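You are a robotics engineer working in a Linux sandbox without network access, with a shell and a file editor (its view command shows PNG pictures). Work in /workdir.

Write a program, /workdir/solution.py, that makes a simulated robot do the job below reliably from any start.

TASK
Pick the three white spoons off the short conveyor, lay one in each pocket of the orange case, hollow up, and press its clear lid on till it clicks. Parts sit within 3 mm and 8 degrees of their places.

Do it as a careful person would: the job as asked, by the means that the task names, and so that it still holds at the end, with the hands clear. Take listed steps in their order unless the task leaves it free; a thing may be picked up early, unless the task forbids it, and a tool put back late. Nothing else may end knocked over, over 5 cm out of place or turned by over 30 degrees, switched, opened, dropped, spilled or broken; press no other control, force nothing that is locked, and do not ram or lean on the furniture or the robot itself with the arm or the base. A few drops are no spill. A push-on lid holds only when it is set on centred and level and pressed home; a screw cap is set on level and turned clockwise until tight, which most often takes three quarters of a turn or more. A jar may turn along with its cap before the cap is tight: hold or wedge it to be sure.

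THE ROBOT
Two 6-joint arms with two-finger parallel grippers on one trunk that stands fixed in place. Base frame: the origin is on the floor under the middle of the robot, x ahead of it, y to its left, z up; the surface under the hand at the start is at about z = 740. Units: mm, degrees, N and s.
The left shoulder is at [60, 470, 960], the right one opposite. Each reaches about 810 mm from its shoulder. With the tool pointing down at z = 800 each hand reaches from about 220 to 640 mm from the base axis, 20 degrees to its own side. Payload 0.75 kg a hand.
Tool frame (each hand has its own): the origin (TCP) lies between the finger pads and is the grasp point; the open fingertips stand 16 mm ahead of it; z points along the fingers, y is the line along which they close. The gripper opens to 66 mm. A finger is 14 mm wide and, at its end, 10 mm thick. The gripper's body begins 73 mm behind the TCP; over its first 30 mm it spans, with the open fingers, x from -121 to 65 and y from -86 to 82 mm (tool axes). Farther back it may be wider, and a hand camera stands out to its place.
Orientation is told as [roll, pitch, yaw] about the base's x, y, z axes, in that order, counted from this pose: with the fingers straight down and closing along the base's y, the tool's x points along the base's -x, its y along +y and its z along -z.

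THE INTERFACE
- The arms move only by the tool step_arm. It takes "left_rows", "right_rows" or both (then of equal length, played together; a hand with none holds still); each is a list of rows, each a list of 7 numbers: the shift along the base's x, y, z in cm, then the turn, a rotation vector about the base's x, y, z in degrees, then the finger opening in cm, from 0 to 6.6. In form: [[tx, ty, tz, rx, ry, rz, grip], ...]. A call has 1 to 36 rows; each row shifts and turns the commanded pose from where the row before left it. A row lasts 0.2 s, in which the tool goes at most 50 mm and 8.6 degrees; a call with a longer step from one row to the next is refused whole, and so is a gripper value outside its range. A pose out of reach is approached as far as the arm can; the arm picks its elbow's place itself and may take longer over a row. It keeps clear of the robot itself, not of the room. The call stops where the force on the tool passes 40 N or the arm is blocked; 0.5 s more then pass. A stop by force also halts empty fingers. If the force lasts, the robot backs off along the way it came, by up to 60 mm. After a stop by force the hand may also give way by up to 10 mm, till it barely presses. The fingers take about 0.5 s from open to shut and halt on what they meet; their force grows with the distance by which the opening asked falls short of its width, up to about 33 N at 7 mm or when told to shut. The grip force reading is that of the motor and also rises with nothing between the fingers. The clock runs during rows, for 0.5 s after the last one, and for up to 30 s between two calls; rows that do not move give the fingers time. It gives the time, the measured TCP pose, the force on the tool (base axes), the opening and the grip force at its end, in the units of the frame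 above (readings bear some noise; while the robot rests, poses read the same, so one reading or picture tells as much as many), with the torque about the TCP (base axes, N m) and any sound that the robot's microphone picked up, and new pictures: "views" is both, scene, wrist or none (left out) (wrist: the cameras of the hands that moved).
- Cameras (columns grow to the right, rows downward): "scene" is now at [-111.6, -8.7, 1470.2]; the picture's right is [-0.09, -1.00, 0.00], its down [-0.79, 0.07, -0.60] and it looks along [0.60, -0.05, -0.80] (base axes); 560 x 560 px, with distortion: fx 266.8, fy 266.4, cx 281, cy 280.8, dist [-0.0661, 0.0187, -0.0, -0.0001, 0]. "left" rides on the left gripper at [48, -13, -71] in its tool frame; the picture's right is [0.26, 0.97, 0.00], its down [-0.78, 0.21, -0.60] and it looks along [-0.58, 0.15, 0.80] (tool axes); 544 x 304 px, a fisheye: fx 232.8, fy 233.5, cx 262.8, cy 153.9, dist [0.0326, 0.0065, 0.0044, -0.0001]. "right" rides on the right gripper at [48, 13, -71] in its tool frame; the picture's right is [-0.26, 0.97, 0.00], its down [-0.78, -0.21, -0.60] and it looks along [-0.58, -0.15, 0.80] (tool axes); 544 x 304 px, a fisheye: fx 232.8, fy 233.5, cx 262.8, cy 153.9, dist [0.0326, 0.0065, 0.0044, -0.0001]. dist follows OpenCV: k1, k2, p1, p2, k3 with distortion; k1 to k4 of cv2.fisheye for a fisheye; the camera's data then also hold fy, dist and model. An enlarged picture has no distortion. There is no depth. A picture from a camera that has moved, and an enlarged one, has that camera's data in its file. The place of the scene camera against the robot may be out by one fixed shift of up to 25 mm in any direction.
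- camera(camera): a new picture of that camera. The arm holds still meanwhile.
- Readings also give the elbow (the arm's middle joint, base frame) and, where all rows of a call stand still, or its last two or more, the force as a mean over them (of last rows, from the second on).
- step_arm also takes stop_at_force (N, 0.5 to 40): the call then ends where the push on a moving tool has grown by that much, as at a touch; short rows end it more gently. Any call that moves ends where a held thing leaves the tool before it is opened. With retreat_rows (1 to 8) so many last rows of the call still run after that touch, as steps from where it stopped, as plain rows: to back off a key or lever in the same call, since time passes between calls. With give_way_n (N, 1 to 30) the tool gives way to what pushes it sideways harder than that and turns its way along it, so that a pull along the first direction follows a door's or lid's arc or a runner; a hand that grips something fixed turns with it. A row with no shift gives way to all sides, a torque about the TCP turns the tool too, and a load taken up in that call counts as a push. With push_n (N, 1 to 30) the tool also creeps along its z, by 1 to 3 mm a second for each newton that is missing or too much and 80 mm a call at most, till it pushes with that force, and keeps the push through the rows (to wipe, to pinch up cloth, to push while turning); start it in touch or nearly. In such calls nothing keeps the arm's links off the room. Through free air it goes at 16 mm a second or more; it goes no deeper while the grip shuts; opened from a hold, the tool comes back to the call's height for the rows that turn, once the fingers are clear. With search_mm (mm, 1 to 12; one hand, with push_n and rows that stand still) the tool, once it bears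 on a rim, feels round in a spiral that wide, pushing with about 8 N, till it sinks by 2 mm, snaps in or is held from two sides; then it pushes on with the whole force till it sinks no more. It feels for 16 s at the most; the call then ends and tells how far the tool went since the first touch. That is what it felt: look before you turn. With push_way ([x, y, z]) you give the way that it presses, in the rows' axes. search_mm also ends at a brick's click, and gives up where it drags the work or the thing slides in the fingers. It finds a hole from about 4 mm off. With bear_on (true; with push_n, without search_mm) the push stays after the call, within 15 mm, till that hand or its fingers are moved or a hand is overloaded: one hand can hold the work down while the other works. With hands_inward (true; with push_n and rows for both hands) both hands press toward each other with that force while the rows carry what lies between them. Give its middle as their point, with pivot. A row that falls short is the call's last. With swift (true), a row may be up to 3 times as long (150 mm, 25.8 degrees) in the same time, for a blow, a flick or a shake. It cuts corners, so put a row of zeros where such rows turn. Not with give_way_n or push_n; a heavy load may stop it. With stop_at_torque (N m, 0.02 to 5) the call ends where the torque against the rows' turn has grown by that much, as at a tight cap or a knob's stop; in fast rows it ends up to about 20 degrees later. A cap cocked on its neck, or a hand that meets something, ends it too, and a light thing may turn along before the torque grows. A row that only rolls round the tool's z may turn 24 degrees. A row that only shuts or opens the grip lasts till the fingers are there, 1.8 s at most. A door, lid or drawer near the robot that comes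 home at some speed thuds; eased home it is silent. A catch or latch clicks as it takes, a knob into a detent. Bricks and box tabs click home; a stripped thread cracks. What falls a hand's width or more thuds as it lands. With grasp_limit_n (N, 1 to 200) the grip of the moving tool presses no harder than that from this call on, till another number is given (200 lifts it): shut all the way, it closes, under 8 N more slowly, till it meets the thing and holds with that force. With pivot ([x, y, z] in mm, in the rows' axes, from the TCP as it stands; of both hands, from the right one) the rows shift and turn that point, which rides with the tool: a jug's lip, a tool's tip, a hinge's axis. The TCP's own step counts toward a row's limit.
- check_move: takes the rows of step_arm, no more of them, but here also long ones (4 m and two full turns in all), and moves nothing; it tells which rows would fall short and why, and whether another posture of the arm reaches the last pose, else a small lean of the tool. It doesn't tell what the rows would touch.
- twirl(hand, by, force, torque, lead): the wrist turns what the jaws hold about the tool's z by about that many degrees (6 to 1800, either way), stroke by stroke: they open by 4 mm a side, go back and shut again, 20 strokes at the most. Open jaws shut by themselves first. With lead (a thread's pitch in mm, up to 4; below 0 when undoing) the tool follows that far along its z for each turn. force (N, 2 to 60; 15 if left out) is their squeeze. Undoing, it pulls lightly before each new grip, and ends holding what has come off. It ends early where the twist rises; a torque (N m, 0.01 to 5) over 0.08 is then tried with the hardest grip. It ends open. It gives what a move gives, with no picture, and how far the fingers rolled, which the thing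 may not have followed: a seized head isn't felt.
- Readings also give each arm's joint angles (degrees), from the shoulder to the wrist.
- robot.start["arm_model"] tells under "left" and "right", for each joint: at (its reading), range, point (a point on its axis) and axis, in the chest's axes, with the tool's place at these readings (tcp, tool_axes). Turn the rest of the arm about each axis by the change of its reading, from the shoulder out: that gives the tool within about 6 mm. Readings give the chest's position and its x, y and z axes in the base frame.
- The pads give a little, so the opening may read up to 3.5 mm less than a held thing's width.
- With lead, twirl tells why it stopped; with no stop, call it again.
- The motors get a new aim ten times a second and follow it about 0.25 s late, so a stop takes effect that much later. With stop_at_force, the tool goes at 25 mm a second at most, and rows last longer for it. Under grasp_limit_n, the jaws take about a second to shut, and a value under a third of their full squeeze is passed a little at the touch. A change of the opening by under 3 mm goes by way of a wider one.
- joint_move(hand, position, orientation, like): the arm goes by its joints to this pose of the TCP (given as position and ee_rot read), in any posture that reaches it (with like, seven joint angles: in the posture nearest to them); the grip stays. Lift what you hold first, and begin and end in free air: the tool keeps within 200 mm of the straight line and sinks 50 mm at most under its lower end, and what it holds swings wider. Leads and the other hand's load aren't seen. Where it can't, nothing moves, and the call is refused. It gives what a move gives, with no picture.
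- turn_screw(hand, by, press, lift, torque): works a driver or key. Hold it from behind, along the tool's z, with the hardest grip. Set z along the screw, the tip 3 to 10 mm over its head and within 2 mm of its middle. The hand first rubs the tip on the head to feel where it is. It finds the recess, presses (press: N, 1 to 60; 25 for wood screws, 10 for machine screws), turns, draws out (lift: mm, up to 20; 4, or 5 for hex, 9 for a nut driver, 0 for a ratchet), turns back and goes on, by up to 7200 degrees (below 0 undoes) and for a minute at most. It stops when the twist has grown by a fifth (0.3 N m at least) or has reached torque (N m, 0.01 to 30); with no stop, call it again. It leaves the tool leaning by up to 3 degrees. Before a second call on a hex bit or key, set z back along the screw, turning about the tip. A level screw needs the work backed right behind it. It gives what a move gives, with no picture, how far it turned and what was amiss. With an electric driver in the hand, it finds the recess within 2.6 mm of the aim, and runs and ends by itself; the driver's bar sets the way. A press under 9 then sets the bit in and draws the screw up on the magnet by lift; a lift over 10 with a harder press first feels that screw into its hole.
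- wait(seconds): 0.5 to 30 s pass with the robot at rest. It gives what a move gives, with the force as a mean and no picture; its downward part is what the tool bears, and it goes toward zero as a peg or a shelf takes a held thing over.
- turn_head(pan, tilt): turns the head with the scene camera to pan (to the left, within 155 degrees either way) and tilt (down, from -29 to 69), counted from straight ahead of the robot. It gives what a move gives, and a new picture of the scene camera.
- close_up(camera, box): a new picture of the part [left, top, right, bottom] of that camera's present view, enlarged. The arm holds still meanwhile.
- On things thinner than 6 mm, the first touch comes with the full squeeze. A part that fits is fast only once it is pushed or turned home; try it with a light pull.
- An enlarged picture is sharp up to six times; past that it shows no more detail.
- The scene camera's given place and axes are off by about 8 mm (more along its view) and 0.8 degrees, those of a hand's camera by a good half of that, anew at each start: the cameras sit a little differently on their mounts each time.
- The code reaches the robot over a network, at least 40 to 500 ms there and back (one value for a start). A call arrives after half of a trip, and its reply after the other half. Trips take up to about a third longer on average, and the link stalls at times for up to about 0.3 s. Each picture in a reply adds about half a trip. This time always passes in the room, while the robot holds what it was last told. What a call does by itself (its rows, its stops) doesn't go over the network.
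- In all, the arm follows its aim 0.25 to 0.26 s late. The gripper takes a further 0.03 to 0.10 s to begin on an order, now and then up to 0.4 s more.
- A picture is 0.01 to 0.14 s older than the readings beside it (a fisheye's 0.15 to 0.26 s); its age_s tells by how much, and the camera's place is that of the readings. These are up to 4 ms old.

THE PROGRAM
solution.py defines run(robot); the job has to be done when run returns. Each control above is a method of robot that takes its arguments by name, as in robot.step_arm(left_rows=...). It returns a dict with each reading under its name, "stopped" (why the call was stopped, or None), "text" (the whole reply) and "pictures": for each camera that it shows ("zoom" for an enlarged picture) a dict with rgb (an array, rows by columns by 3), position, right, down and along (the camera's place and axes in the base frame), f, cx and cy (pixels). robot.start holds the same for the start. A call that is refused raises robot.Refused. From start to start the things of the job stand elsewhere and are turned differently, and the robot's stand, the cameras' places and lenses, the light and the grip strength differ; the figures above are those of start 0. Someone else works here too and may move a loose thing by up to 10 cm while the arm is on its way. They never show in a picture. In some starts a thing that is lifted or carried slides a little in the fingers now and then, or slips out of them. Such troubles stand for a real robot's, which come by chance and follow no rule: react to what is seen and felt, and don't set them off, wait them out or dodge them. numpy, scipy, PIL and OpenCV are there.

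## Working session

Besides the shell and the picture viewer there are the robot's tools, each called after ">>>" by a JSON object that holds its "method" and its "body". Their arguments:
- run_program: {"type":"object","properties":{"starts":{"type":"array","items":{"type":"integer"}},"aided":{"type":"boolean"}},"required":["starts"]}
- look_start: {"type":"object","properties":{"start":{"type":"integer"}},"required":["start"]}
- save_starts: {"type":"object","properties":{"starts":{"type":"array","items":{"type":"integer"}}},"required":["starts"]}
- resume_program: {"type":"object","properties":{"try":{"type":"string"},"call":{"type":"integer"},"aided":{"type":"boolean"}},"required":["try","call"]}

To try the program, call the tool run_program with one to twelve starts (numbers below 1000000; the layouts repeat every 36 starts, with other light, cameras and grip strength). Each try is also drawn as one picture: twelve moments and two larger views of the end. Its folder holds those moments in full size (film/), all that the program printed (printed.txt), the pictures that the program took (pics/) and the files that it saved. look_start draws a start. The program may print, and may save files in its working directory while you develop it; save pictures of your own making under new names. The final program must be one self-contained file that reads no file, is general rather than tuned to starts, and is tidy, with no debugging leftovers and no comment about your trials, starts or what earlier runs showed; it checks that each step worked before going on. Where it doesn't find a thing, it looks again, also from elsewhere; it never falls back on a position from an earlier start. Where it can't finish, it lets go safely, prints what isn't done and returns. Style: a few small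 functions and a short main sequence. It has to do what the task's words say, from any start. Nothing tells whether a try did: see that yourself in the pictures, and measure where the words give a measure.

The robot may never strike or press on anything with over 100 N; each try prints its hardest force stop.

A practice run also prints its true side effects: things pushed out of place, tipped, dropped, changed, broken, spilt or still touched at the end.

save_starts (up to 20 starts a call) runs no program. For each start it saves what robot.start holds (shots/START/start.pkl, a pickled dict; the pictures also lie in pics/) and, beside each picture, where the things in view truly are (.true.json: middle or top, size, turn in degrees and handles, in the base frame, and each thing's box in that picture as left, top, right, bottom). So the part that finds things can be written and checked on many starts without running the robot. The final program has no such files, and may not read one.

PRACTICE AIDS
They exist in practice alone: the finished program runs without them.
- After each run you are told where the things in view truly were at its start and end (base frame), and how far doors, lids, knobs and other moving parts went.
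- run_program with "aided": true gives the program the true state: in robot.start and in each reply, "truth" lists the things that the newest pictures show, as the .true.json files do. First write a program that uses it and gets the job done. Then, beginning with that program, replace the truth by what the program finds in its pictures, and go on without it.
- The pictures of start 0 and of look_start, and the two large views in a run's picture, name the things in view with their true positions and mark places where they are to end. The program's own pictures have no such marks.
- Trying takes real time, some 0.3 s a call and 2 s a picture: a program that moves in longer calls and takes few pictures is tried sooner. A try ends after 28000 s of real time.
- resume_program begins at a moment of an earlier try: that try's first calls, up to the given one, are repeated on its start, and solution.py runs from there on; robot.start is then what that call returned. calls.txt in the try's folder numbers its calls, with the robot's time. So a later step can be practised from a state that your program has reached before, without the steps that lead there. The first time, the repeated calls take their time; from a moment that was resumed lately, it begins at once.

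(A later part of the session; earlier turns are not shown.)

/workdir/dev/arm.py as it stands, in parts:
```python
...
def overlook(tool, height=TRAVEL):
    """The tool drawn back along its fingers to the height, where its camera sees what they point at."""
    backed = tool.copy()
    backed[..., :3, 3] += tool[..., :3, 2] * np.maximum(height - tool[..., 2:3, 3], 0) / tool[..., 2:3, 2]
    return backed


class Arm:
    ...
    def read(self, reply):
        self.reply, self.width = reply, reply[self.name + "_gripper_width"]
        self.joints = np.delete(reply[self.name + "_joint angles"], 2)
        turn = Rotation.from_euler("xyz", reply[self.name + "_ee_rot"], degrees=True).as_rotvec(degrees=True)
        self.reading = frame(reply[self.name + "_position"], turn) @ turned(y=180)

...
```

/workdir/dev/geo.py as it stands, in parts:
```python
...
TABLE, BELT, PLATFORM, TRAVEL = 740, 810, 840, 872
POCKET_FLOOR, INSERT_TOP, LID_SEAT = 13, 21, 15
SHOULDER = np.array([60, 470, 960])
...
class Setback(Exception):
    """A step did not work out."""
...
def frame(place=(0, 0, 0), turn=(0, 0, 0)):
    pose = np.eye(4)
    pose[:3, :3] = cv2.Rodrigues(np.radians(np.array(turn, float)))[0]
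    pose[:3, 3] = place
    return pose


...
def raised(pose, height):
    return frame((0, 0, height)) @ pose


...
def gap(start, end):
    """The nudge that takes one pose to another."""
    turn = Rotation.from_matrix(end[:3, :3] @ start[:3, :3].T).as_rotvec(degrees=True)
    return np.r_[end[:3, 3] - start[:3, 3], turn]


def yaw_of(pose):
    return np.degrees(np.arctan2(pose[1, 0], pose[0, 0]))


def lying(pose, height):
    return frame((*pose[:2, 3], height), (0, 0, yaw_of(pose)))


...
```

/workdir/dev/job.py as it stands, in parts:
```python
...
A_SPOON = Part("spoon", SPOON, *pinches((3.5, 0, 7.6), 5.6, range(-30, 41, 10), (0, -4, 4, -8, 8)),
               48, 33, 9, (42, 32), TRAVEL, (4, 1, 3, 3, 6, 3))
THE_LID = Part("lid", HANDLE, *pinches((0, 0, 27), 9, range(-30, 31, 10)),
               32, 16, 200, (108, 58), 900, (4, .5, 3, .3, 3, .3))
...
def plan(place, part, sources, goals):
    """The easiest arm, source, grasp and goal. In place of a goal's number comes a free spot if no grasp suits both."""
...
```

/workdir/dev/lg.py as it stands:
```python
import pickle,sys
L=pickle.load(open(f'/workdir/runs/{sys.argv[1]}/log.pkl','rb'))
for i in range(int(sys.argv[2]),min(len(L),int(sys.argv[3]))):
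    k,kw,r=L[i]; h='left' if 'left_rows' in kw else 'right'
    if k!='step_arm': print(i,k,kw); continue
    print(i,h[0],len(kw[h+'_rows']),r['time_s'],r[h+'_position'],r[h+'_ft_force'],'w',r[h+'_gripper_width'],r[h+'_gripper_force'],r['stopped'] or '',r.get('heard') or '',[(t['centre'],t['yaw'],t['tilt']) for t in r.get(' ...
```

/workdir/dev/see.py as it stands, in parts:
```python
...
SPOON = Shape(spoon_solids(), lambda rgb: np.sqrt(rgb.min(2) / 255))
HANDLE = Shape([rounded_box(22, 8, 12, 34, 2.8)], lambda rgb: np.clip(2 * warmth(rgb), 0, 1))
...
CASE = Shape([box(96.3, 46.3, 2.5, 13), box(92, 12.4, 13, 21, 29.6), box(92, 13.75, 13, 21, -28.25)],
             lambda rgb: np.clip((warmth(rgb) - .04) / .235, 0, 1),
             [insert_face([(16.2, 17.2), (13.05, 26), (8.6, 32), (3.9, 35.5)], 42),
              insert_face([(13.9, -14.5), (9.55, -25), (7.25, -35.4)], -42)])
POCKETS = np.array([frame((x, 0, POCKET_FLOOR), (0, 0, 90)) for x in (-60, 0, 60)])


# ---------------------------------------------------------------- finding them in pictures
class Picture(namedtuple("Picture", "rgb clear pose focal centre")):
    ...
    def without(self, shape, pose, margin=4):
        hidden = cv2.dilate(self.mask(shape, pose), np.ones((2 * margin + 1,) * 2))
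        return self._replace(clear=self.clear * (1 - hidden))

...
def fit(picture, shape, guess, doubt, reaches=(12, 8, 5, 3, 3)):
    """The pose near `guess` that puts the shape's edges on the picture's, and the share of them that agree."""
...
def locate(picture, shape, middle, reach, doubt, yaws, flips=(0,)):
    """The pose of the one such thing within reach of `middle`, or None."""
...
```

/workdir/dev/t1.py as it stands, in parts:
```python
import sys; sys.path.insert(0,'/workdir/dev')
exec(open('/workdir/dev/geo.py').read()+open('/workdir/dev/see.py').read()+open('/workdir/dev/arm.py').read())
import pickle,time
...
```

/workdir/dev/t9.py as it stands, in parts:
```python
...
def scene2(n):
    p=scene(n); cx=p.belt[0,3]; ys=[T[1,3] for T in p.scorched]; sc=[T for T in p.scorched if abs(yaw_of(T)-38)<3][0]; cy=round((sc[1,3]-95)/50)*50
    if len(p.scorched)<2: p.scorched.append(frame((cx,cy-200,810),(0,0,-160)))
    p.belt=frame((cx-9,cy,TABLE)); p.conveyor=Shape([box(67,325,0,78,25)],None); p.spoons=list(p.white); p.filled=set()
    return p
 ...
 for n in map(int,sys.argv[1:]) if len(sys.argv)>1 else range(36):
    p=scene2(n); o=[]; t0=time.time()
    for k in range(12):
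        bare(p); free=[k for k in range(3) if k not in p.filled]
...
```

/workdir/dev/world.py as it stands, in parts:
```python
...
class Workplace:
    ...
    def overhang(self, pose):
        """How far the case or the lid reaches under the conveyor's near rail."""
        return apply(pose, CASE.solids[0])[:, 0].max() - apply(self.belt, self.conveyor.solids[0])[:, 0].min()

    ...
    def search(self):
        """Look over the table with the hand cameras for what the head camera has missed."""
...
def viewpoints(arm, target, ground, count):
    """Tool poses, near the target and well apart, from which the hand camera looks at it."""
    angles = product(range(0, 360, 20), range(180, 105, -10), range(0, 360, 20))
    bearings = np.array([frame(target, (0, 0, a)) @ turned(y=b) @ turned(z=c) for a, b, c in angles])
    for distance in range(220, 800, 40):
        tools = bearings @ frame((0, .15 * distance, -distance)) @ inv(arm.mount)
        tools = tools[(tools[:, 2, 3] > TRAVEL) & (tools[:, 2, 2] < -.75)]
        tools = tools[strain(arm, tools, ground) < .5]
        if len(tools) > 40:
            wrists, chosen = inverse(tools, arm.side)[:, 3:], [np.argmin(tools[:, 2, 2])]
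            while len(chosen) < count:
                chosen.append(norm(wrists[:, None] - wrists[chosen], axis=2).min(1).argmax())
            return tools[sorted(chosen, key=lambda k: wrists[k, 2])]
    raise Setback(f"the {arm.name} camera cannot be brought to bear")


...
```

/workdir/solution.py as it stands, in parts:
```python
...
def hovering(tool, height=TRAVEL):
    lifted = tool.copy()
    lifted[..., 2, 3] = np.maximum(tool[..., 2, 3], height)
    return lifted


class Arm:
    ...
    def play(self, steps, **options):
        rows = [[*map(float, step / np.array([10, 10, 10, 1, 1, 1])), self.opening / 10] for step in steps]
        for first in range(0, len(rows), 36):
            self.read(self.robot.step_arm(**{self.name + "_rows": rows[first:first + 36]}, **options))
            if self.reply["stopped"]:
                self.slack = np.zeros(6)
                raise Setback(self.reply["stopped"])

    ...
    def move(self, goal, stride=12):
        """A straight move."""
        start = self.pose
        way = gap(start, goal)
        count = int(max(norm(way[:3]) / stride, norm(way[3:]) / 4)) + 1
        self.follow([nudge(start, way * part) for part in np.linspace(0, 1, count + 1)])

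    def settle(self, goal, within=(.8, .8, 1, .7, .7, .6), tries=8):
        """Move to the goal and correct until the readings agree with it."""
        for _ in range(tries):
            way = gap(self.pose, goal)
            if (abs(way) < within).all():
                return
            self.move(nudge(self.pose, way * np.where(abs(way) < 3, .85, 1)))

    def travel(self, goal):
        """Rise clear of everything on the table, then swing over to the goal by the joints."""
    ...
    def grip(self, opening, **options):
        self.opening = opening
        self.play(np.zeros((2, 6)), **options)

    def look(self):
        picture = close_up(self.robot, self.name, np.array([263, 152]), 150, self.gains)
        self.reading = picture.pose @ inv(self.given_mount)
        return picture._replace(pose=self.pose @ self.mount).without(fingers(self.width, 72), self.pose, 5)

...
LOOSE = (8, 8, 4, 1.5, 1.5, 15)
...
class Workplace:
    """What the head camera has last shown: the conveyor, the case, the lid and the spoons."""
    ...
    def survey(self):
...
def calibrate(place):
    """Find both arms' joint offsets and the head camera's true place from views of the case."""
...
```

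```bash
cd /workdir; sed -i 's/if len(tools) > 40:/if len(tools) > 3 * count:/' dev/world.py; python3 - <<'E'
p='/workdir/dev/t9.py'; s=open(p).read()
s=s.replace("    p=scene2(n); o=[]; t0=time.time()\n","""    p=scene2(n); o=[]; t0=time.time(); C0=p.case
    if p.overhang(p.case)>-10:
        while p.overhang(p.case)>-14:
            sx=np.sign(p.case[0,0]); sy=-np.sign(p.case[0,1]); p.case=p.case@frame((0,.81*sy,0),(0,0,sx*sy*57.3/156))
        o.append(f'drag {gap(C0,p.case)[[0,1,5]].round()}')
""")
open(p,'w').write(s)
E
OMP_NUM_THREADS=1 python3 dev/t9.py
```

```text
0 drag [-25.  -9. -12.] | l lean-0 0.5 | r lean20 0.7 | l lean30 1.0 | LID r lean30 1.5 [5, 5] 1
1 r lean-0 0.3 | l lean-0 0.4 | r lean-10 0.9 | LID r lean-10 0.7 [5, 5] 1
2 l lean-0 0.3 | l lean40 1.3 | r lean30 roll4 5.9 (542, -93, 810, -66)->(521, 10, 810, -90) | l lean30 1.3 | LID r lean-0 2.3(403, -108, 740, -90)->(365, -95, 740, -90) | LID l lean20 0.9 [5, 5] 4
3 l lean-0 0.3 | l lean20 0.5 | l lean30 2.4 (554, 24, 810, 163)->(389, 25, 740, 180) | l lean-0 0.4 | LID r lean10 1.8(373, -141, 740, 90)->(365, -50, 740, 90) | LID l lean10 0.4 [5, 5] 4
4 l lean-0 0.3 | r lean-0 0.3 | r lean-20 1.3 | LID r lean-10 0.9 [5, 5] 1
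5 l lean-0 0.4 | r lean20 0.6 | l lean40 roll4 5.7 (548, -34, 810, 175)->(533, 115, 810, 180) | l lean10 0.2 | LID r lean20 1.0 [5, 5] 3
6 l lean-0 0.1 | l lean20 0.6 | r lean10 2.0 (506, -109, 810, -11)->(291, 25, 740, 90) | l lean-0 0.4 | LID r lean-0 1.8(356, -82, 740, -103)->(327, -35, 740, -90) | LID l lean10 0.3 [5, 5] 5
7 drag [-22.  -2. -10.] | r lean10 0.3 | l lean10 0.3 | r lean-0 0.5 | LID r lean10 0.4 [5, 5] 1
8 drag [-29.   1.   8.] | l lean-0 0.3 | r lean20 0.9 | l lean10 roll-4 3.6 | LID r lean20 1.0 [5, 5] 2
9 drag [-6.  1.  3.] | l lean-0 0.3 | l lean-0 0.8 | l lean20 2.4 (484, -12, 810, 92)->(471, 100, 810, 90) | l lean-0 0.6 | LID l lean-0 0.3 [5, 5] 3
10 drag [-9. -1. -4.] | l lean-0 0.3 | l lean-30 1.2 | r lean20 2.6 (510, -120, 810, 85)->(471, -5, 810, 90) | l lean-20 0.9 | LID r lean-0 1.8(347, -103, 740, -104)->(315, -65, 740, -90) | LID l lean10 0.3 [5, 5] 4
11 l lean-0 0.3 | r lean-0 0.6 | l lean10 0.9 | LID r lean20 1.6 [5, 5] 1
12 drag [-21.   9.  10.] | l lean10 0.3 | r lean-0 0.4 | r lean-20 0.9 | LID r lean-0 0.6 [5, 5] 1
13 r lean30 0.7 | l lean20 0.8 | r lean10 2.5 (542, -162, 810, -76)->(365, -65, 740, -75) | l lean-20 1.0 | LID r lean30 1.4 [5, 5] 2
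14 drag [-17.  -5.  -8.] | l lean-0 0.2 | r lean-0 1.8 (493, -126, 810, -178)->(303, -5, 740, 180) | l lean-0 0.4 | r lean30 3.0 (537, -12, 810, -112)->(483, 25, 810, -90) | l lean20 0.6 | LID r lean-0 2.1(345, -172, 740, -118)->(315, -95, 740, -90) | LID l lean20 0.6 [5, 5] 4
15 l lean10 0.2 | r lean10 0.4 | l lean30 2.3 (487, -23, 810, 164)->(483, 160, 810, 180) | l lean-0 0.4 | LID r lean10 0.3 [5, 5] 2
16 l lean-0 0.3 | r lean-10 0.5 | r lean10 roll-8 8.4 | LID r lean20 1.2 [5, 5] 2
17 l lean-0 0.4 | r lean-20 2.3 (525, -69, 810, 52)->(341, 25, 740, 90) | l lean-0 0.3 | l lean30 2.6 (556, 16, 810, 163)->(533, 85, 810, 180) | l lean10 0.7 | LID r lean10 1.8(419, -64, 740, -98)->(365, -35, 740, -90) | LID l lean10 0.3 [5, 5] 4
18 drag [-3. -1. -1.] | l lean-0 0.6 | r lean20 2.1 (556, -132, 810, 149)->(545, -185, 810, 165) | r lean-0 0.6 | l lean40 roll-4 4.6 | LID r lean10 0.4 [5, 5] 3
19 l lean-0 0.3 | r lean-0 0.7 | l lean-20 0.9 | LID r lean20 0.7 [5, 5] 1
20 l lean-0 0.3 | l lean-30 1.3 | r lean10 1.8 (482, -100, 810, -65)->(303, 10, 740, -75) | l lean-0 0.4 | LID r lean-0 1.8(350, -210, 740, 108)->(327, -35, 740, 90) | LID l lean10 0.2 [5, 5] 4
21 l lean10 0.2 | r lean20 0.8 | r lean30 roll-4 6.0 | LID r lean30 1.5 [5, 5] 2
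22 drag [-5.  0.  2.] | l lean-0 0.2 | r lean-0 0.4 | l lean-20 0.7 | LID r lean10 0.8 [5, 5] 1
23 l lean-0 0.3 | r lean30 3.5 (501, -10, 810, 25)->(471, 55, 810, 90) | l lean-0 0.7 | l lean-30 roll-4 4.0 | LID l lean10 0.7 [5, 5] 3
24 l lean-0 0.4 | r lean20 2.0 (543, -115, 810, 93)->(341, 10, 740, 90) | l lean-0 0.3 | l lean30 2.4 (527, 11, 810, 169)->(533, 160, 810, 180) | l lean-0 0.5 | LID r lean-0 2.1(405, -101, 740, -106)->(365, -65, 740, -90) | LID l lean20 0.5 [5, 5] 6
25 l lean-0 0.2 | r lean-0 1.9 (502, -126, 810, -155)->(303, 10, 740, 180) | l lean-0 0.1 | r lean10 2.0 (489, -29, 810, -111)->(339, 10, 740, 180) | l lean-0 0.2 | LID l lean30 1.7 [5, 5] 3
26 l lean-0 0.3 | l lean-30 1.5 | r lean20 2.7 (483, -121, 810, 178)->(471, 10, 810, -90) | l lean-20 1.0 | LID l lean-10 0.6 [5, 5] 3
27 l lean-0 0.3 | l lean-30 1.5 | r lean30 3.3 (532, 39, 810, -119)->(471, 40, 810, -90) | l lean10 0.4 | LID r lean-0 1.9(346, -144, 740, -119)->(315, -65, 740, -90) | LID l lean10 0.3 [5, 5] 4
28 drag [-14.  -6.  -7.] | l lean-0 0.3 | r lean10 0.4 | r lean-20 2.6 (497, -3, 810, -147)->(303, -50, 740, 180) | l lean-10 0.7 | LID r lean-0 2.7(347, -172, 740, -121)->(315, -125, 740, -90) | LID l lean20 1.2 [5, 5] 4
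29 l lean-0 0.3 | l lean-0 0.5 | l lean20 2.2 (466, -14, 810, -91)->(471, 100, 810, -90) | l lean-0 0.5 | LID l lean-0 0.4 [5, 5] 3
30 l lean10 0.3 | r lean10 1.0 | l lean-30 1.3 | LID r lean20 0.9 [5, 5] 1
31 l lean-0 0.3 | r lean10 1.9 (497, -98, 810, -111)->(315, 25, 740, -90) | l lean-0 0.3 | r lean20 2.4 (503, 3, 810, 25)->(315, 25, 740, 90) | l lean-0 0.4 | LID r lean-0 1.7(370, -85, 740, -113)->(327, -35, 740, -90) | LID l lean10 0.3 [5, 5] 6
32 drag [-9. -3. -4.] | l lean-0 0.3 | l lean-10 0.6 | l lean-30 1.5 | LID r lean-0 1.7(328, -142, 740, -102)->(327, -50, 740, -90) | LID l lean10 0.3 [5, 5] 3
33 drag [-6. -2. -3.] | l lean-0 0.4 | r lean30 1.0 | r lean10 2.1 (552, -125, 810, 161)->(341, -35, 740, -90) | l lean10 0.4 | LID r lean-0 3.2(422, -170, 740, -62)->(365, -110, 740, -90) | LID l lean30 1.6 [5, 5] 4
34 l lean-0 0.3 | l lean-30 1.4 | l lean40 roll-4 6.7 (540, -67, 810, -59)->(545, 70, 810, -14) | l lean20 0.4 | LID l lean20 0.8 [5, 5] 2
35 l lean-10 0.4 | r lean10 1.9 (550, -158, 810, -114)->(341, -5, 740, -90) | l lean-0 0.4 | l lean40 3.1 (536, -47, 810, 157)->(533, 175, 810, 180) | l lean-0 0.2 | LID r lean-0 2.1(420, -181, 740, -108)->(365, -80, 740, -90) | LID l lean20 0.7 [5, 5] 6
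```

```bash
cd /workdir; tail -22 dev/e10.py; cat runs/014_start1/printed.txt | tail -30 | cut -c1-250; python3 dev/lg.py 014_start1 20 60 lid | tail -22 | cut -c1-220
```

```text
def zoom(robot,a,box=(113,4,413,304)): return robot.close_up(camera=a.name,box=list(box))
def tr(r): print('   ',[(t['name'],t['centre'],t['yaw'],t['tilt']) for t in r['truth'] if 'case' in t['name']])

def tp(r,name,z):
    t=thing(r,name)[0]; return frame(np.add(t['centre'],[0,0,z]),(0,0,t['yaw']))
def main(robot):
    L,a=Arm(robot,'left'),Arm(robot,'right')
    for k in(L,a): k.offsets=np.array(X1[k.name])
    park={a:frame((380,330*a.side,1050),(0,0,-30*a.side))@turned(y=135) for a in(L,a)}
    L.swing(park[L])
    P=frame((325,54,755),(0,0,75)); S=frame((341,-258,740),(0,0,95)); G=grasp(0,18,0,0)
    a.opening=50
    a.swing(raised(S@G,100)); a.move(raised(S@G,30)); a.settle(S@G); a.grip(0); G=inv(S)@a.pose; G[1,3]=0
    a.move(raised(S@G,80)); a.swing(raised(P@G,70)); robot.camera(camera='right'); a.move(raised(P@G,20))
    for off in((2,0,0),(-2,0,0),(0,2,0),(0,-2,0),(3,0,0),(-3,0,0),(0,3,0),(0,-3,0),(4.5,0,0),(0,4.5,0),(0,0,2),(0,0,-2),(0,0,3.5)):
        P=tp(a.reply,'spoon case',5); Q=P@frame((*off[:2],0),(0,0,off[2]))@G
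        a.settle(raised(Q,13)); 
        def rel(): return gap(np.eye(4),inv(P)@tp(a.reply,'case lid',-17))[[0,1,2,5]].round(1),thing(a.reply,'case lid')[0]['tilt'],a.reply['right_ft_force'][2]
        o=[rel()]
        for i in range(4): a.move(raised(a.pose,-4)); o.append(rel())
        print(off,*[f'{x[0]} {x[1]} F{x[2]} |' for x in o],'case moved',gap(P,tp(a.reply,'spoon case',5))[[0,1,5]].round(1))
        a.move(raised(a.pose,20)); a.move(raised(Q,18))
    [('spoon case', [325.0, 54.0, 750.0], 75.0, 0), ('case lid', [325.0, 54.0, 781.0], 74.0, 1)]
47 down t 79.5 p [326.4  58.1 796.3] err [ 0.7  1.4  8.3  0.4 -0.3  0.1] F [-0.4, -0.9, 1.1] w 15.5 23.3  
    [('spoon case', [325.0, 54.0, 750.0], 75.0, 0), ('case lid', [325.0, 54.0, 777.0], 74.0, 0)]
48 down t 80.6 p [326.7  57.9 794.4] err [ 0.9  1.2  6.4  0.5 -0.4  0.1] F [0.6, 2.1, 1.1] w 15.5 23.4  
    [('spoon case', [325.0, 54.0, 750.0], 75.0, 0), ('case lid', [325.0, 54.0, 775.0], 74.0, 1)]
49 down t 81.8 p [326.9  57.9 792.1] err [ 1.1  1.2  4.1  0.5 -0.4  0.1] F [0.1, 2.7, 3.6] w 15.5 22.5  
    [('spoon case', [325.0, 54.0, 750.0], 75.0, 0), ('case lid', [325.0, 54.0, 773.0], 74.0, 1)]
50 down t 83.0 p [327.   58.2 791.4] err [ 1.2  1.5  3.4  0.6 -0.4  0. ] F [1.7, 2.2, 6.3] w 15.5 23.0  
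    [('spoon case', [325.0, 54.0, 750.0], 75.0, 0), ('case lid', [326.0, 54.0, 772.0], 74.0, 0)]
51 down t 84.2 p [327.   58.3 791.3] err [ 1.3  1.6  3.3  0.6 -0.4  0. ] F [-2.3, -2.3, 8.4] w 15.5 22.6  
    [('spoon case', [325.0, 54.0, 750.0], 75.0, 0), ('case lid', [326.0, 55.0, 772.0], 74.0, 0)]
52 down t 85.4 p [327.3  58.7 791.3] err [ 1.5  2.   3.3  0.7 -0.5  0. ] F [-3.6, -5.5, 11.4] w 15.5 23.0  
    [('spoon case', [325.0, 54.0, 750.0], 75.0, 0), ('case lid', [326.0, 55.0, 772.0], 74.0, 0)]
53 down t 86.5 p [328.1  59.8 791.2] err [ 2.3  3.1  3.1  1.  -0.7 -0.1] F [-0.6, -1.5, 13.1] w 15.5 23.0  
    [('spoon case', [326.0, 56.0, 750.0], 74.0, 0), ('case lid', [326.0, 56.0, 772.0], 74.0, 0)]
54 down t 87.7 p [328.4  60.4 791. ] err [ 2.6  3.7  3.   1.3 -0.8 -0.1] F [-0.8, -1.0, 15.4] w 15.5 23.2  
    [('spoon case', [326.0, 56.0, 750.0], 74.0, 0), ('case lid', [327.0, 57.0, 772.0], 74.0, 0)]
55 down t 88.9 p [328.8  61.3 790.8] err [ 3.1  4.6  2.8  1.6 -0.9 -0.1] F [-2.4, -2.9, 17.1] w 15.5 22.9  
    [('spoon case', [327.0, 57.0, 750.0], 74.0, 0), ('case lid', [327.0, 58.0, 772.0], 74.0, 0)]
56 down t 90.1 p [329.1  61.7 789.9] err [ 3.3  5.   1.9  1.7 -1.  -0.1] F [-4.4, -8.5, 18.2] w 15.5 23.3  {'heard': 'snap'}
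    [('spoon case', [328.0, 58.0, 750.0], 74.0, 0), ('case lid', [328.0, 58.0, 771.0], 74.0, 0)]
57 down t 91.3 p [329.3  62.1 789.9] err [ 3.5  5.4  1.9  1.7 -1.  -0.1] F [-6.8, -13.0, 20.2] w 15.5 22.9  
    [('spoon case', [328.0, 59.0, 750.0], 74.0, 0), ('case lid', [328.0, 59.0, 771.0], 74.0, 0)]
58 down t 92.4 p [330.1  63.5 789.5] err [ 4.3  6.8  1.5  2.1 -1.2 -0.1] F [-3.5, -6.4, 20.9] w 15.5 23.0  
    [('spoon case', [328.0, 60.0, 750.0], 74.0, 0), ('case lid', [328.0, 60.0, 771.0], 74.0, 0)]
59 down t 93.6 p [331.   65.1 789.1] err [ 5.2  8.4  1.1  2.5 -1.4 -0.1] F [-0.4, 1.6, 22.3] w 15.5 22.9  
    [('spoon case', [329.0, 61.0, 750.0], 74.0, 0), ('case lid', [329.0, 61.0, 771.0], 74.0, 0)]
    [('spoon case', [329.0, 61.0, 750.0], 74.0, 0), ('case lid', [329.0, 61.0, 771.0], 74.0, 0)]
    [('spoon case', [321.0, 58.0, 750.0], 75.0, 0), ('case lid', [321.0, 58.0, 771.0], 75.0, 0)]
    [('spoon case', [321.0, 58.0, 750.0], 75.0, 0), ('case lid', [321.0, 58.0, 771.0], 75.0, 0)]
38 r 2 69.3 [331.1, 44.1, 798.7] [-2.4, -4.2, 0.8] w 15.5 23.1   [([326.0, 51.0, 781.0], 74.0, 0)]
39 r 2 70.4 [329.0, 44.3, 797.8] [-8.1, -15.5, -0.6] w 15.5 23.7   [([323.0, 51.0, 780.0], 74.0, 1)]
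40 r 2 71.6 [330.4, 47.3, 797.6] [6.7, 11.8, -3.7] w 15.5 22.7   [([325.0, 54.0, 780.0], 74.0, 0)]
41 r 2 73.1 [328.1, 45.7, 797.6] [2.9, 6.3, -3.8] w 15.5 22.3   [([323.0, 52.0, 780.0], 74.0, 0)]
42 r 2 74.3 [328.6, 45.7, 799.2] [-3.6, -6.5, -0.4] w 15.5 22.9   [([323.0, 52.0, 781.0], 74.0, 0)]
43 r 2 75.5 [329.0, 46.4, 800.6] [-8.0, -15.0, 0.1] w 15.5 22.8   [([324.0, 53.0, 783.0], 74.0, 0)]
44 r 2 76.7 [330.0, 47.2, 800.5] [1.5, 4.8, 1.0] w 15.5 22.8   [([325.0, 54.0, 783.0], 74.0, 0)]
45 close_up {'camera': 'right', 'box': [113, 4, 413, 304]}
46 r 2 78.3 [330.4, 47.3, 798.2] [-0.7, -0.3, 1.7] w 15.5 23.1   [([325.0, 54.0, 781.0], 74.0, 1)]
47 r 2 79.5 [330.3, 47.3, 795.0] [-0.4, -0.9, 1.1] w 15.5 23.3   [([325.0, 54.0, 777.0], 74.0, 0)]
48 r 2 80.6 [330.5, 47.1, 793.1] [0.6, 2.1, 1.1] w 15.5 23.4   [([325.0, 54.0, 775.0], 74.0, 1)]
49 r 2 81.8 [330.7, 47.1, 790.8] [0.1, 2.7, 3.6] w 15.5 22.5   [([325.0, 54.0, 773.0], 74.0, 1)]
50 r 2 83.0 [330.8, 47.4, 790.1] [1.7, 2.2, 6.3] w 15.5 23.0   [([326.0, 54.0, 772.0], 74.0, 0)]
51 r 2 84.2 [330.9, 47.5, 790.0] [-2.3, -2.3, 8.4] w 15.5 22.6   [([326.0, 55.0, 772.0], 74.0, 0)]
52 r 2 85.4 [331.1, 47.9, 790.0] [-3.6, -5.5, 11.4] w 15.5 23.0   [([326.0, 55.0, 772.0], 74.0, 0)]
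53 r 2 86.5 [331.9, 49.0, 789.8] [-0.6, -1.5, 13.1] w 15.5 23.0   [([326.0, 56.0, 772.0], 74.0, 0)]
54 r 2 87.7 [332.2, 49.6, 789.6] [-0.8, -1.0, 15.4] w 15.5 23.2   [([327.0, 57.0, 772.0], 74.0, 0)]
55 r 2 88.9 [332.7, 50.5, 789.4] [-2.4, -2.9, 17.1] w 15.5 22.9   [([327.0, 58.0, 772.0], 74.0, 0)]
56 r 2 90.1 [332.9, 50.9, 788.4] [-4.4, -8.5, 18.2] w 15.5 23.3  snap [([328.0, 58.0, 771.0], 74.0, 0)]
57 r 2 91.3 [333.1, 51.3, 788.4] [-6.8, -13.0, 20.2] w 15.5 22.9   [([328.0, 59.0, 771.0], 74.0, 0)]
58 r 2 92.4 [333.9, 52.7, 788.0] [-3.5, -6.4, 20.9] w 15.5 23.0   [([328.0, 60.0, 771.0], 74.0, 0)]
59 r 2 93.6 [334.8, 54.3, 787.5] [-0.4, 1.6, 22.3] w 15.5 22.9   [([329.0, 61.0, 771.0], 74.0, 0)]
```

```bash
cd /workdir; cat >> dev/job.py <<'E'
# ---------------------------------------------------------------- handling

def spot(picture, shape, expected, reach):
    """The thing's pose, if it lies within reach of where it is expected."""
    turn = 20 if reach < 50 else 40
    seen = locate(picture, shape, expected[:3, 3], reach, LOOSE, yaw_of(expected) + np.arange(-turn, turn + 1, 10))
    if seen is None:
        raise Setback("a thing is no longer where it was")
    return seen


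def confirm(picture, shape, expected, doubt=LOOSE):
    """The thing's exact pose, if it lies where it is expected."""
    seen, score = fit(picture, shape, expected, doubt, (18, 12, 8, 5, 3, 3))
    if score < .35:
        raise Setback("a thing does not look as expected")
    return seen


def line_up(arm, part, grasp, case, reach=0):
    """How the part sits in the fingers and where the case is, from one picture."""
    picture = arm.look()
    held = confirm(picture._replace(pose=arm.mount), part.shape, inv(grasp), part.play)
    picture = picture.without(part.shape, arm.pose @ held, 8)
    return inv(held), spot(picture, CASE, case, reach) if reach else confirm(picture, CASE, case)


def pick_up(place, arm, part, pose, grasp):
    arm.opening = part.opening
    arm.travel(overlook(pose @ grasp))
    pose = spot(arm.look(), part.shape, pose, 30)
    arm.move(raised(lying(pose, pose[2, 3]) @ grasp, 20))
    pose = confirm(arm.look(), part.shape, pose)
    arm.settle(lying(pose, pose[2, 3]) @ grasp, tries=5)
    arm.grip(0, grasp_limit_n=part.squeeze)
    arm.taken_from = arm.pose
    if abs(arm.width - part.width) > 4:
        let_go(arm, part)
        raise Setback(f"the fingers missed the {part.name}")
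    if part is THE_LID and place.overhang(pose) > -15:
        arm.taken_from = frame((-20 - place.overhang(pose), 0, 0)) @ arm.pose
        arm.move(raised(arm.pose, 4))
        arm.move(raised(arm.taken_from, 4), stride=6)


def let_go(arm, part):
    arm.grip(part.opening - 4)
    arm.move(raised(arm.pose, 35))


def set_down(arm, part, tool):
    arm.travel(hovering(tool, part.carry_height), part.carry_height)
    arm.move(raised(tool, 12))
    arm.settle(raised(tool, 1), tries=3)
    let_go(arm, part)


def lay_in(place, arm, grasp, pocket):
    """Lay the held spoon in a pocket and check that it has gone down into it."""
    arm.travel(overlook(place.case @ pocket @ grasp))
    grasp, case = line_up(arm, A_SPOON, grasp, place.case, 120)
    arm.move(raised(case @ pocket @ grasp, 25))
    grasp, case = line_up(arm, A_SPOON, grasp, case)
    goal = case @ pocket @ frame((.4, 0, 0)) @ grasp
    arm.settle(raised(goal, 10))
    arm.settle(raised(goal, 1), tries=3)
    let_go(arm, A_SPOON)
    picture = arm.look()
    goal = confirm(picture, CASE, case) @ pocket
    if (abs(gap(np.eye(4), inv(goal) @ confirm(picture, SPOON, goal))) > (2.3, 2.3, 3, 7, 7, 5)).any():
        raise Setback("the spoon has not gone down into its pocket")


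def hook_on(arm, case, tool, corner):
    """Lower one corner of the lid past the case's corner, draw the lid against it, and level it."""
    def at(offset, height, tilt):
        return case @ frame((*offset * corner, height), np.array([-3.2 * corner[1], 1.6 * corner[0], 0]) * tilt) @ tool

    arm.settle(at(3.5, 14, 1))
    arm.settle(at(3.5, 6.5, 1), within=1.2, tries=3)
    for goal in (at(-4, 6, 1), at(-5, 6, 1), at(-6.5, -2, 0)):
        arm.move(goal, stride=2)


def press(arm):
    """Press down until the lid clicks; tell whether it did."""
    for force in (22, 30):
        arm.play(np.zeros((12, 6)), push_n=force, push_way=[0, 0, -1])
        if arm.reply.get("heard"):
            return True
    return False


def press_on(place, arm, grasp, seat):
    arm.travel(overlook(place.case @ seat @ grasp, THE_LID.carry_height), THE_LID.carry_height)
    grasp, case = line_up(arm, THE_LID, grasp, place.case, 120)
    for corner in np.array([(1, 1), (-1, -1), (-1, 1), (1, -1)]) * np.sign(case[0, 1]):
        arm.move(raised(case @ seat @ grasp, 62))
        grasp, case = line_up(arm, THE_LID, grasp, case, 30)
        hook_on(arm, case, seat @ grasp, corner)
        if press(arm):
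            return let_go(arm, THE_LID)
        arm.move(raised(arm.pose, 25))
    raise Setback("the lid does not click")


def draw_case_out(place):
    """Slide the case from under the conveyor's rail with closed fingers, so that the lid can be set on it."""
    between_pockets = frame((30 * np.sign(place.case[0, 0]), 0, POCKET_FLOOR + 1), (0, 0, 90))
    arm, _, grasp, _ = plan(place, A_SPOON, [place.case @ between_pockets], [place.case @ between_pockets])
    arm.opening = 0
    arm.travel(overlook(place.case @ between_pockets @ grasp))
    case = spot(arm.look(), CASE, place.case, 30)
    arm.move(raised(case @ between_pockets @ grasp, 15))
    arm.settle(case @ between_pockets @ grasp, within=1.2, tries=4)
    pull = case[:3, 1] * -np.sign(case[0, 1])
    arm.move(frame(pull * (10 + (place.overhang(place.case) + RAIL_GAP + 6) / 1.25)) @ arm.pose, stride=3)
    arm.move(frame(pull * -4 + (0, 0, 15)) @ arm.pose)


def bring(place, part, sources, goals, deliver):
    """Take one part to one of its places in the case and return that goal's number, or take it part of the way."""
    arm, source, grasp, goal = plan(place, part, sources, place.case @ goals)
    pick_up(place, arm, part, source, grasp)
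    try:
        if np.ndim(goal):
            return set_down(arm, part, goal @ grasp)
        deliver(place, arm, grasp, goals[goal])
        return goal
    finally:
        if arm.opening == 0 and arm.width > part.width / 2:
            set_down(arm, part, arm.taken_from)


# ---------------------------------------------------------------- the job

def advance(place):
    """Look at the table and take the next step; tell whether the job is done."""
    if not place.calibrated:
        calibrate(place)
    place.survey()
    empty = [k for k in range(3) if k not in place.filled]
    if place.case is None or (not place.spoons if empty else place.lid is None):
        place.search()
    if place.case is None or (not place.spoons if empty else place.lid is None):
        raise Setback("the case, the lid or a white spoon is not to be seen")
    if place.closed and norm(gap(place.case, place.lid)[:2]) < 8:
        return True
    place.closed = False
    if place.overhang(place.case) > -RAIL_GAP:
        draw_case_out(place)
    elif empty:
        goal = bring(place, A_SPOON, place.spoons, POCKETS[empty], lay_in)
        place.filled |= set() if goal is None else {empty[goal]}
    else:
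        place.closed = bring(place, THE_LID, [place.lid], SEATS, press_on) is not None
    return False


def run(robot):
    place = Workplace(robot)
    for _ in range(30):
        try:
            if advance(place):
                print("Done: the three white spoons are in the case and its lid has clicked on.")
                return
        except (Setback, robot.Refused) as setback:
            print("Starting the step again:", setback)
    print(f"Not done: {len(place.filled)} of 3 spoons are in their pockets, and the lid is not pressed on.")
E
python3 - <<'E'
p='/workdir/dev/geo.py'; s=open(p).read()
s=s.replace("POCKET_FLOOR, INSERT_TOP, LID_SEAT = 13, 21, 15","POCKET_FLOOR, INSERT_TOP, LID_SEAT, RAIL_GAP = 13, 21, 15, 10")
open(p,'w').write(s)
p='/workdir/dev/see.py'; s=open(p).read()
s=s.replace("for x in (-60, 0, 60)])\n","for x in (-60, 0, 60)])\nSEATS = np.array([frame((0, 0, LID_SEAT), (0, 0, yaw)) for yaw in (0, 180)])\n")
open(p,'w').write(s)
E
cat > dev/dbg.py <<'E'

import pickle,time as _time,functools
LOG=[]; np.set_printoptions(suppress=True,precision=1,linewidth=200); TRUTH={}; SHOTS=[]
class Spy:
    def __init__(s,r): s._r=r; s.start=r.start; s.Refused=r.Refused; LOG.append(('start',{},r.start))
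    def __getattr__(s,k):
        f=getattr(s._r,k)
        def g(**kw):
            r=f(**kw); LOG.append((k,kw,r))
            if r.get('stopped') or r.get('heard'): print('  #',len(LOG)-1,r.get('time_s'),(r.get('stopped') or '')[:90],r.get('heard') or '')
            return r
        return g
def _tp(name,near=None):
    ts=[t for t in LOG[-1][2].get('truth',[]) if t['name']==name]
    if not ts: return None
    t=min(ts,key=lambda t:norm(np.subtract(t['centre'],near))) if near is not None else ts[0]
    return t
def _f(T): return f"({T[0,3]:.1f} {T[1,3]:.1f} {T[2,3]:.1f} y{yaw_of(T):.1f} r{np.degrees(np.arcsin(T[2,1])):.1f} p{np.degrees(np.arcsin(T[2,0])):.1f})"
def _t(t): return '' if t is None else f"true {t['centre']} y{t['yaw']} t{t['tilt']}"
def _name(sh): return 'long spoon' if sh is SPOON else 'case lid' if sh is HANDLE else 'spoon case'
def _wrap(name,after=None,before=None):
    f=globals()[name]
    def g(*a,**k):
        if before: before(*a,**k)
        r=f(*a,**k)
        if after: after(r,*a,**k)
        return r
    globals()[name]=g
_last=[None]
_wrap('fit',lambda r,*a,**k:_last.__setitem__(0,r))
def _seen(r,p,sh,ex,*a):
    if KEEP: SHOTS.append((len(LOG)-1,p,sh,r))
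    if p.pose[2,3]<500: print(f'    {len(LOG)-1} held {_name(sh)}',gap(ex,r),f'{_last[0][1]:.2f}',_t(_tp(_name(sh),LOG[-1][2]['pictures']['zoom']['position'])))
    else: print(f'    {len(LOG)-1} {_name(sh)}',_f(r),'d',gap(ex,r)[[0,1,2,5]],f'{_last[0][1]:.2f}',_t(_tp(_name(sh),r[:3,3])))
KEEP=False
_wrap('spot',_seen); _wrap('confirm',_seen)
_wrap('plan',lambda r,place,part,*a:print(f"plan {len(LOG)-1} t={LOG[-1][2].get('time_s')} {part.name} {r[0].name} from {_f(r[1])} lean {np.degrees(np.arcsin(r[2][2,0])):.0f} roll {np.degrees(np.arcsin(r[2][2,1])):.0f} to {_f(r[3]) if np.ndim(r[3]) else r[3]}"))
_wrap('calibrate',lambda r,place:print('calibrated',len(LOG)-1,[a.offsets for a in place.arms],[gap(a.given_mount,a.mount) for a in place.arms]))
_wrap('pick_up',lambda r,place,arm,*a:print('    gripped',len(LOG)-1,arm.width,arm.reply[arm.name+'_gripper_force']))
def _rel():
    c,l=_tp('spoon case'),_tp('case lid')
    if c and l: return _t(c)+' lid '+str(np.subtract(l['centre'],c['centre']))+f" {(l['yaw']-c['yaw']+90)%180-90} t{l['tilt']}"
_wrap('hook_on',lambda r,arm,case,tool,corner:print('    hooked',len(LOG)-1,corner,gap(case@tool,arm.pose),arm.reply[arm.name+'_ft_force'],_rel()))
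_wrap('press',lambda r,arm:print('    pressed',len(LOG)-1,r,arm.reply[arm.name+'_ft_force'],_rel()))
_run=run
def run(robot):
    robot=Spy(robot)
    try: _run(robot)
    finally:
        if not KEEP: pickle.dump(LOG,open('log.pkl','wb'))
E
cat > dev/build.sh <<'E'
cd /workdir; if [ "$1" = final ]; then cat dev/{geo,see,arm,world,job}.py > solution.py; else cat dev/{geo,see,arm,world,job,dbg}.py > solution.py; fi; python3 -c "import runpy;runpy.run_path('solution.py')"; wc -l solution.py
E
bash dev/build.sh
```

```text
870 solution.py
```

>>> {"method": "run_program", "body": {"starts": [37], "aided": true}}

```text
start 37: the program ran to its end; ended at 711 s after 389 calls; force stops 0; side effects: none; picture: runs/021_start37/film.png
truly, at the start (base frame, mm): spoon case middle [325.0, 54.0, 750.0], turned 75.0 degrees; long spoon middle [504.0, 137.0, 814.0], turned -62.0 degrees; long spoon middle [481.0, -85.0, 814.0], turned 162.0 degrees; long spoon middle [519.0, -179.0, 814.0], turned 132.0 degrees; case lid middle [341.0, -258.0, 757.0], turned 95.0 degrees; long scorched spoon middle [505.0, -5.0, 814.0], turned 38.0 degrees; long scorched spoon middle [500.0, -300.0, 814.0], turned -160.0 degrees
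truly, at the end (base frame, mm): spoon case middle [328.0, 62.0, 750.0], turned 75.0 degrees; long spoon middle [310.0, 2.0, 758.0], turned 166.0 degrees; long spoon middle [328.0, 61.0, 758.0], turned 169.0 degrees; long spoon middle [343.0, 118.0, 758.0], turned 168.0 degrees; case lid middle [328.0, 62.0, 771.0], turned 75.0 degrees; long scorched spoon middle [500.0, -300.0, 814.0], turned -160.0 degrees; door lever middle [672.0, 561.0, 1021.0], turned to -0.0 degrees (shut 0.0, open 40.0)
truly, parts that move: door lever turns from 0 (shut) to 40 (open) degrees: -0 at the start, -0 to -0 on the way, -0 at the end
 to 0
    323 long spoon (310.1 4.1 754.8 y165.9 r0.1 p0.1) d [-1.  -1.1  1.7  0.1] 0.97 true [308.0, 1.0, 758.0] y166.0 t0
    325 long spoon (310.3 3.9 754.6 y165.9 r0.1 p0.3) d [ 0.2 -0.1 -0.2 -0.1] 0.94 true [308.0, 1.0, 758.0] y166.0 t0
    gripped 331 32.6 8.2
    334 held long spoon [-1.4 -0.   0.7 -0.   1.2  0.4] 0.95 true [313.0, -1.0, 859.0] y166.0 t1
    334 spoon case (326.6 63.2 740.8 y76.1 r0.8 p0.1) d [-1.1 -0.7  0.7 -0.1] 0.38 true [326.0, 60.0, 750.0] y76.0 t0
    336 held long spoon [ 0.1  0.  -0.1 -0.1  0.2 -0. ] 0.95 true [310.0, 5.0, 786.0] y166.0 t1
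    336 spoon case (327.4 63.4 738.5 y76.3 r1.6 p0.0) d [ 0.8  0.2 -2.3  0.2] 0.85 true [326.0, 60.0, 750.0] y76.0 t0
    344 spoon case (327.4 64.0 739.7 y76.1 r1.6 p-0.0) d [-0.1  0.5  1.2 -0.2] 0.80 true [326.0, 61.0, 750.0] y76.0 t0
    344 long spoon (312.4 5.2 755.7 y166.2 r0.1 p1.3) d [-0.9 -0.4  2.9  0.1] 0.95 true [311.0, 2.0, 758.0] y166.0 t0
plan 348 t=None lid right from (343.2 -249.5 740.0 y96.2 r-0.0 p-0.0) lean -10 roll 0 to 0
    350 case lid (346.0 -254.5 739.5 y95.8 r0.1 p0.0) d [ 2.8 -5.  -0.5 -0.4] 0.41 true [341.0, -258.0, 757.0] y95.0 t0
    352 case lid (345.4 -253.9 738.6 y95.8 r0.1 p0.0) d [-0.6  0.7 -0.9 -0. ] 1.00 true [341.0, -258.0, 757.0] y95.0 t0
    gripped 358 15.1 22.2
    361 held case lid [ 0.4 -0.2  5.2 -0.   2.9 -0. ] 0.89 true [323.0, 40.0, 866.0] y76.0 t1
    361 spoon case (323.3 50.1 737.2 y75.9 r0.6 p-0.2) d [ -4.2 -14.6  -2.9  -0.1] 0.56 true [326.0, 61.0, 750.0] y76.0 t0
    363 held case lid [-0.1 -0.1  0.3 -0.   0.2  0. ] 0.87 true [324.0, 45.0, 830.0] y75.0 t3
    363 spoon case (323.5 50.7 737.6 y76.0 r0.4 p-0.2) d [0.2 0.7 0.4 0.1] 0.55 true [326.0, 61.0, 750.0] y76.0 t0
    hooked 370 [-1. -1.] [ 0.5  8.9  6.8  0.9 -0.6 -0.4] [-1.4, -11.0, 13.9] true [323.0, 71.0, 750.0] y76.0 t0 lid [ -2. -17.  28.] 0.0 t1
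    pressed 372 False [-5.6, -17.3, 31.1] true [324.0, 84.0, 750.0] y76.0 t0 lid [ -4. -14.  24.] 0.0 t2
    375 held case lid [-0.8 -0.1 -2.3 -0.  -1.  -0. ] 0.93 true [306.0, 35.0, 811.0] y76.0 t2
    375 spoon case (315.4 77.6 737.8 y75.8 r0.4 p-0.0) d [-8.1 26.9  0.2 -0.2] 0.58 true [315.0, 74.0, 750.0] y76.0 t0
    hooked 382 [1. 1.] [ 5.  -7.1  0.6 -0.3 -0.5 -0.4] [4.3, 12.8, 0.2] true [318.0, 64.0, 750.0] y76.0 t0 lid [ 0.  0. 22.] -1.0 t0
  # 383 699.5  snap
    pressed 383 True [-6.0, -9.7, 22.2] true [323.0, 74.0, 750.0] y75.0 t0 lid [ 0.  0. 21.] 0.0 t0
Done: the three white spoons are in the case and its lid has clicked on.
```

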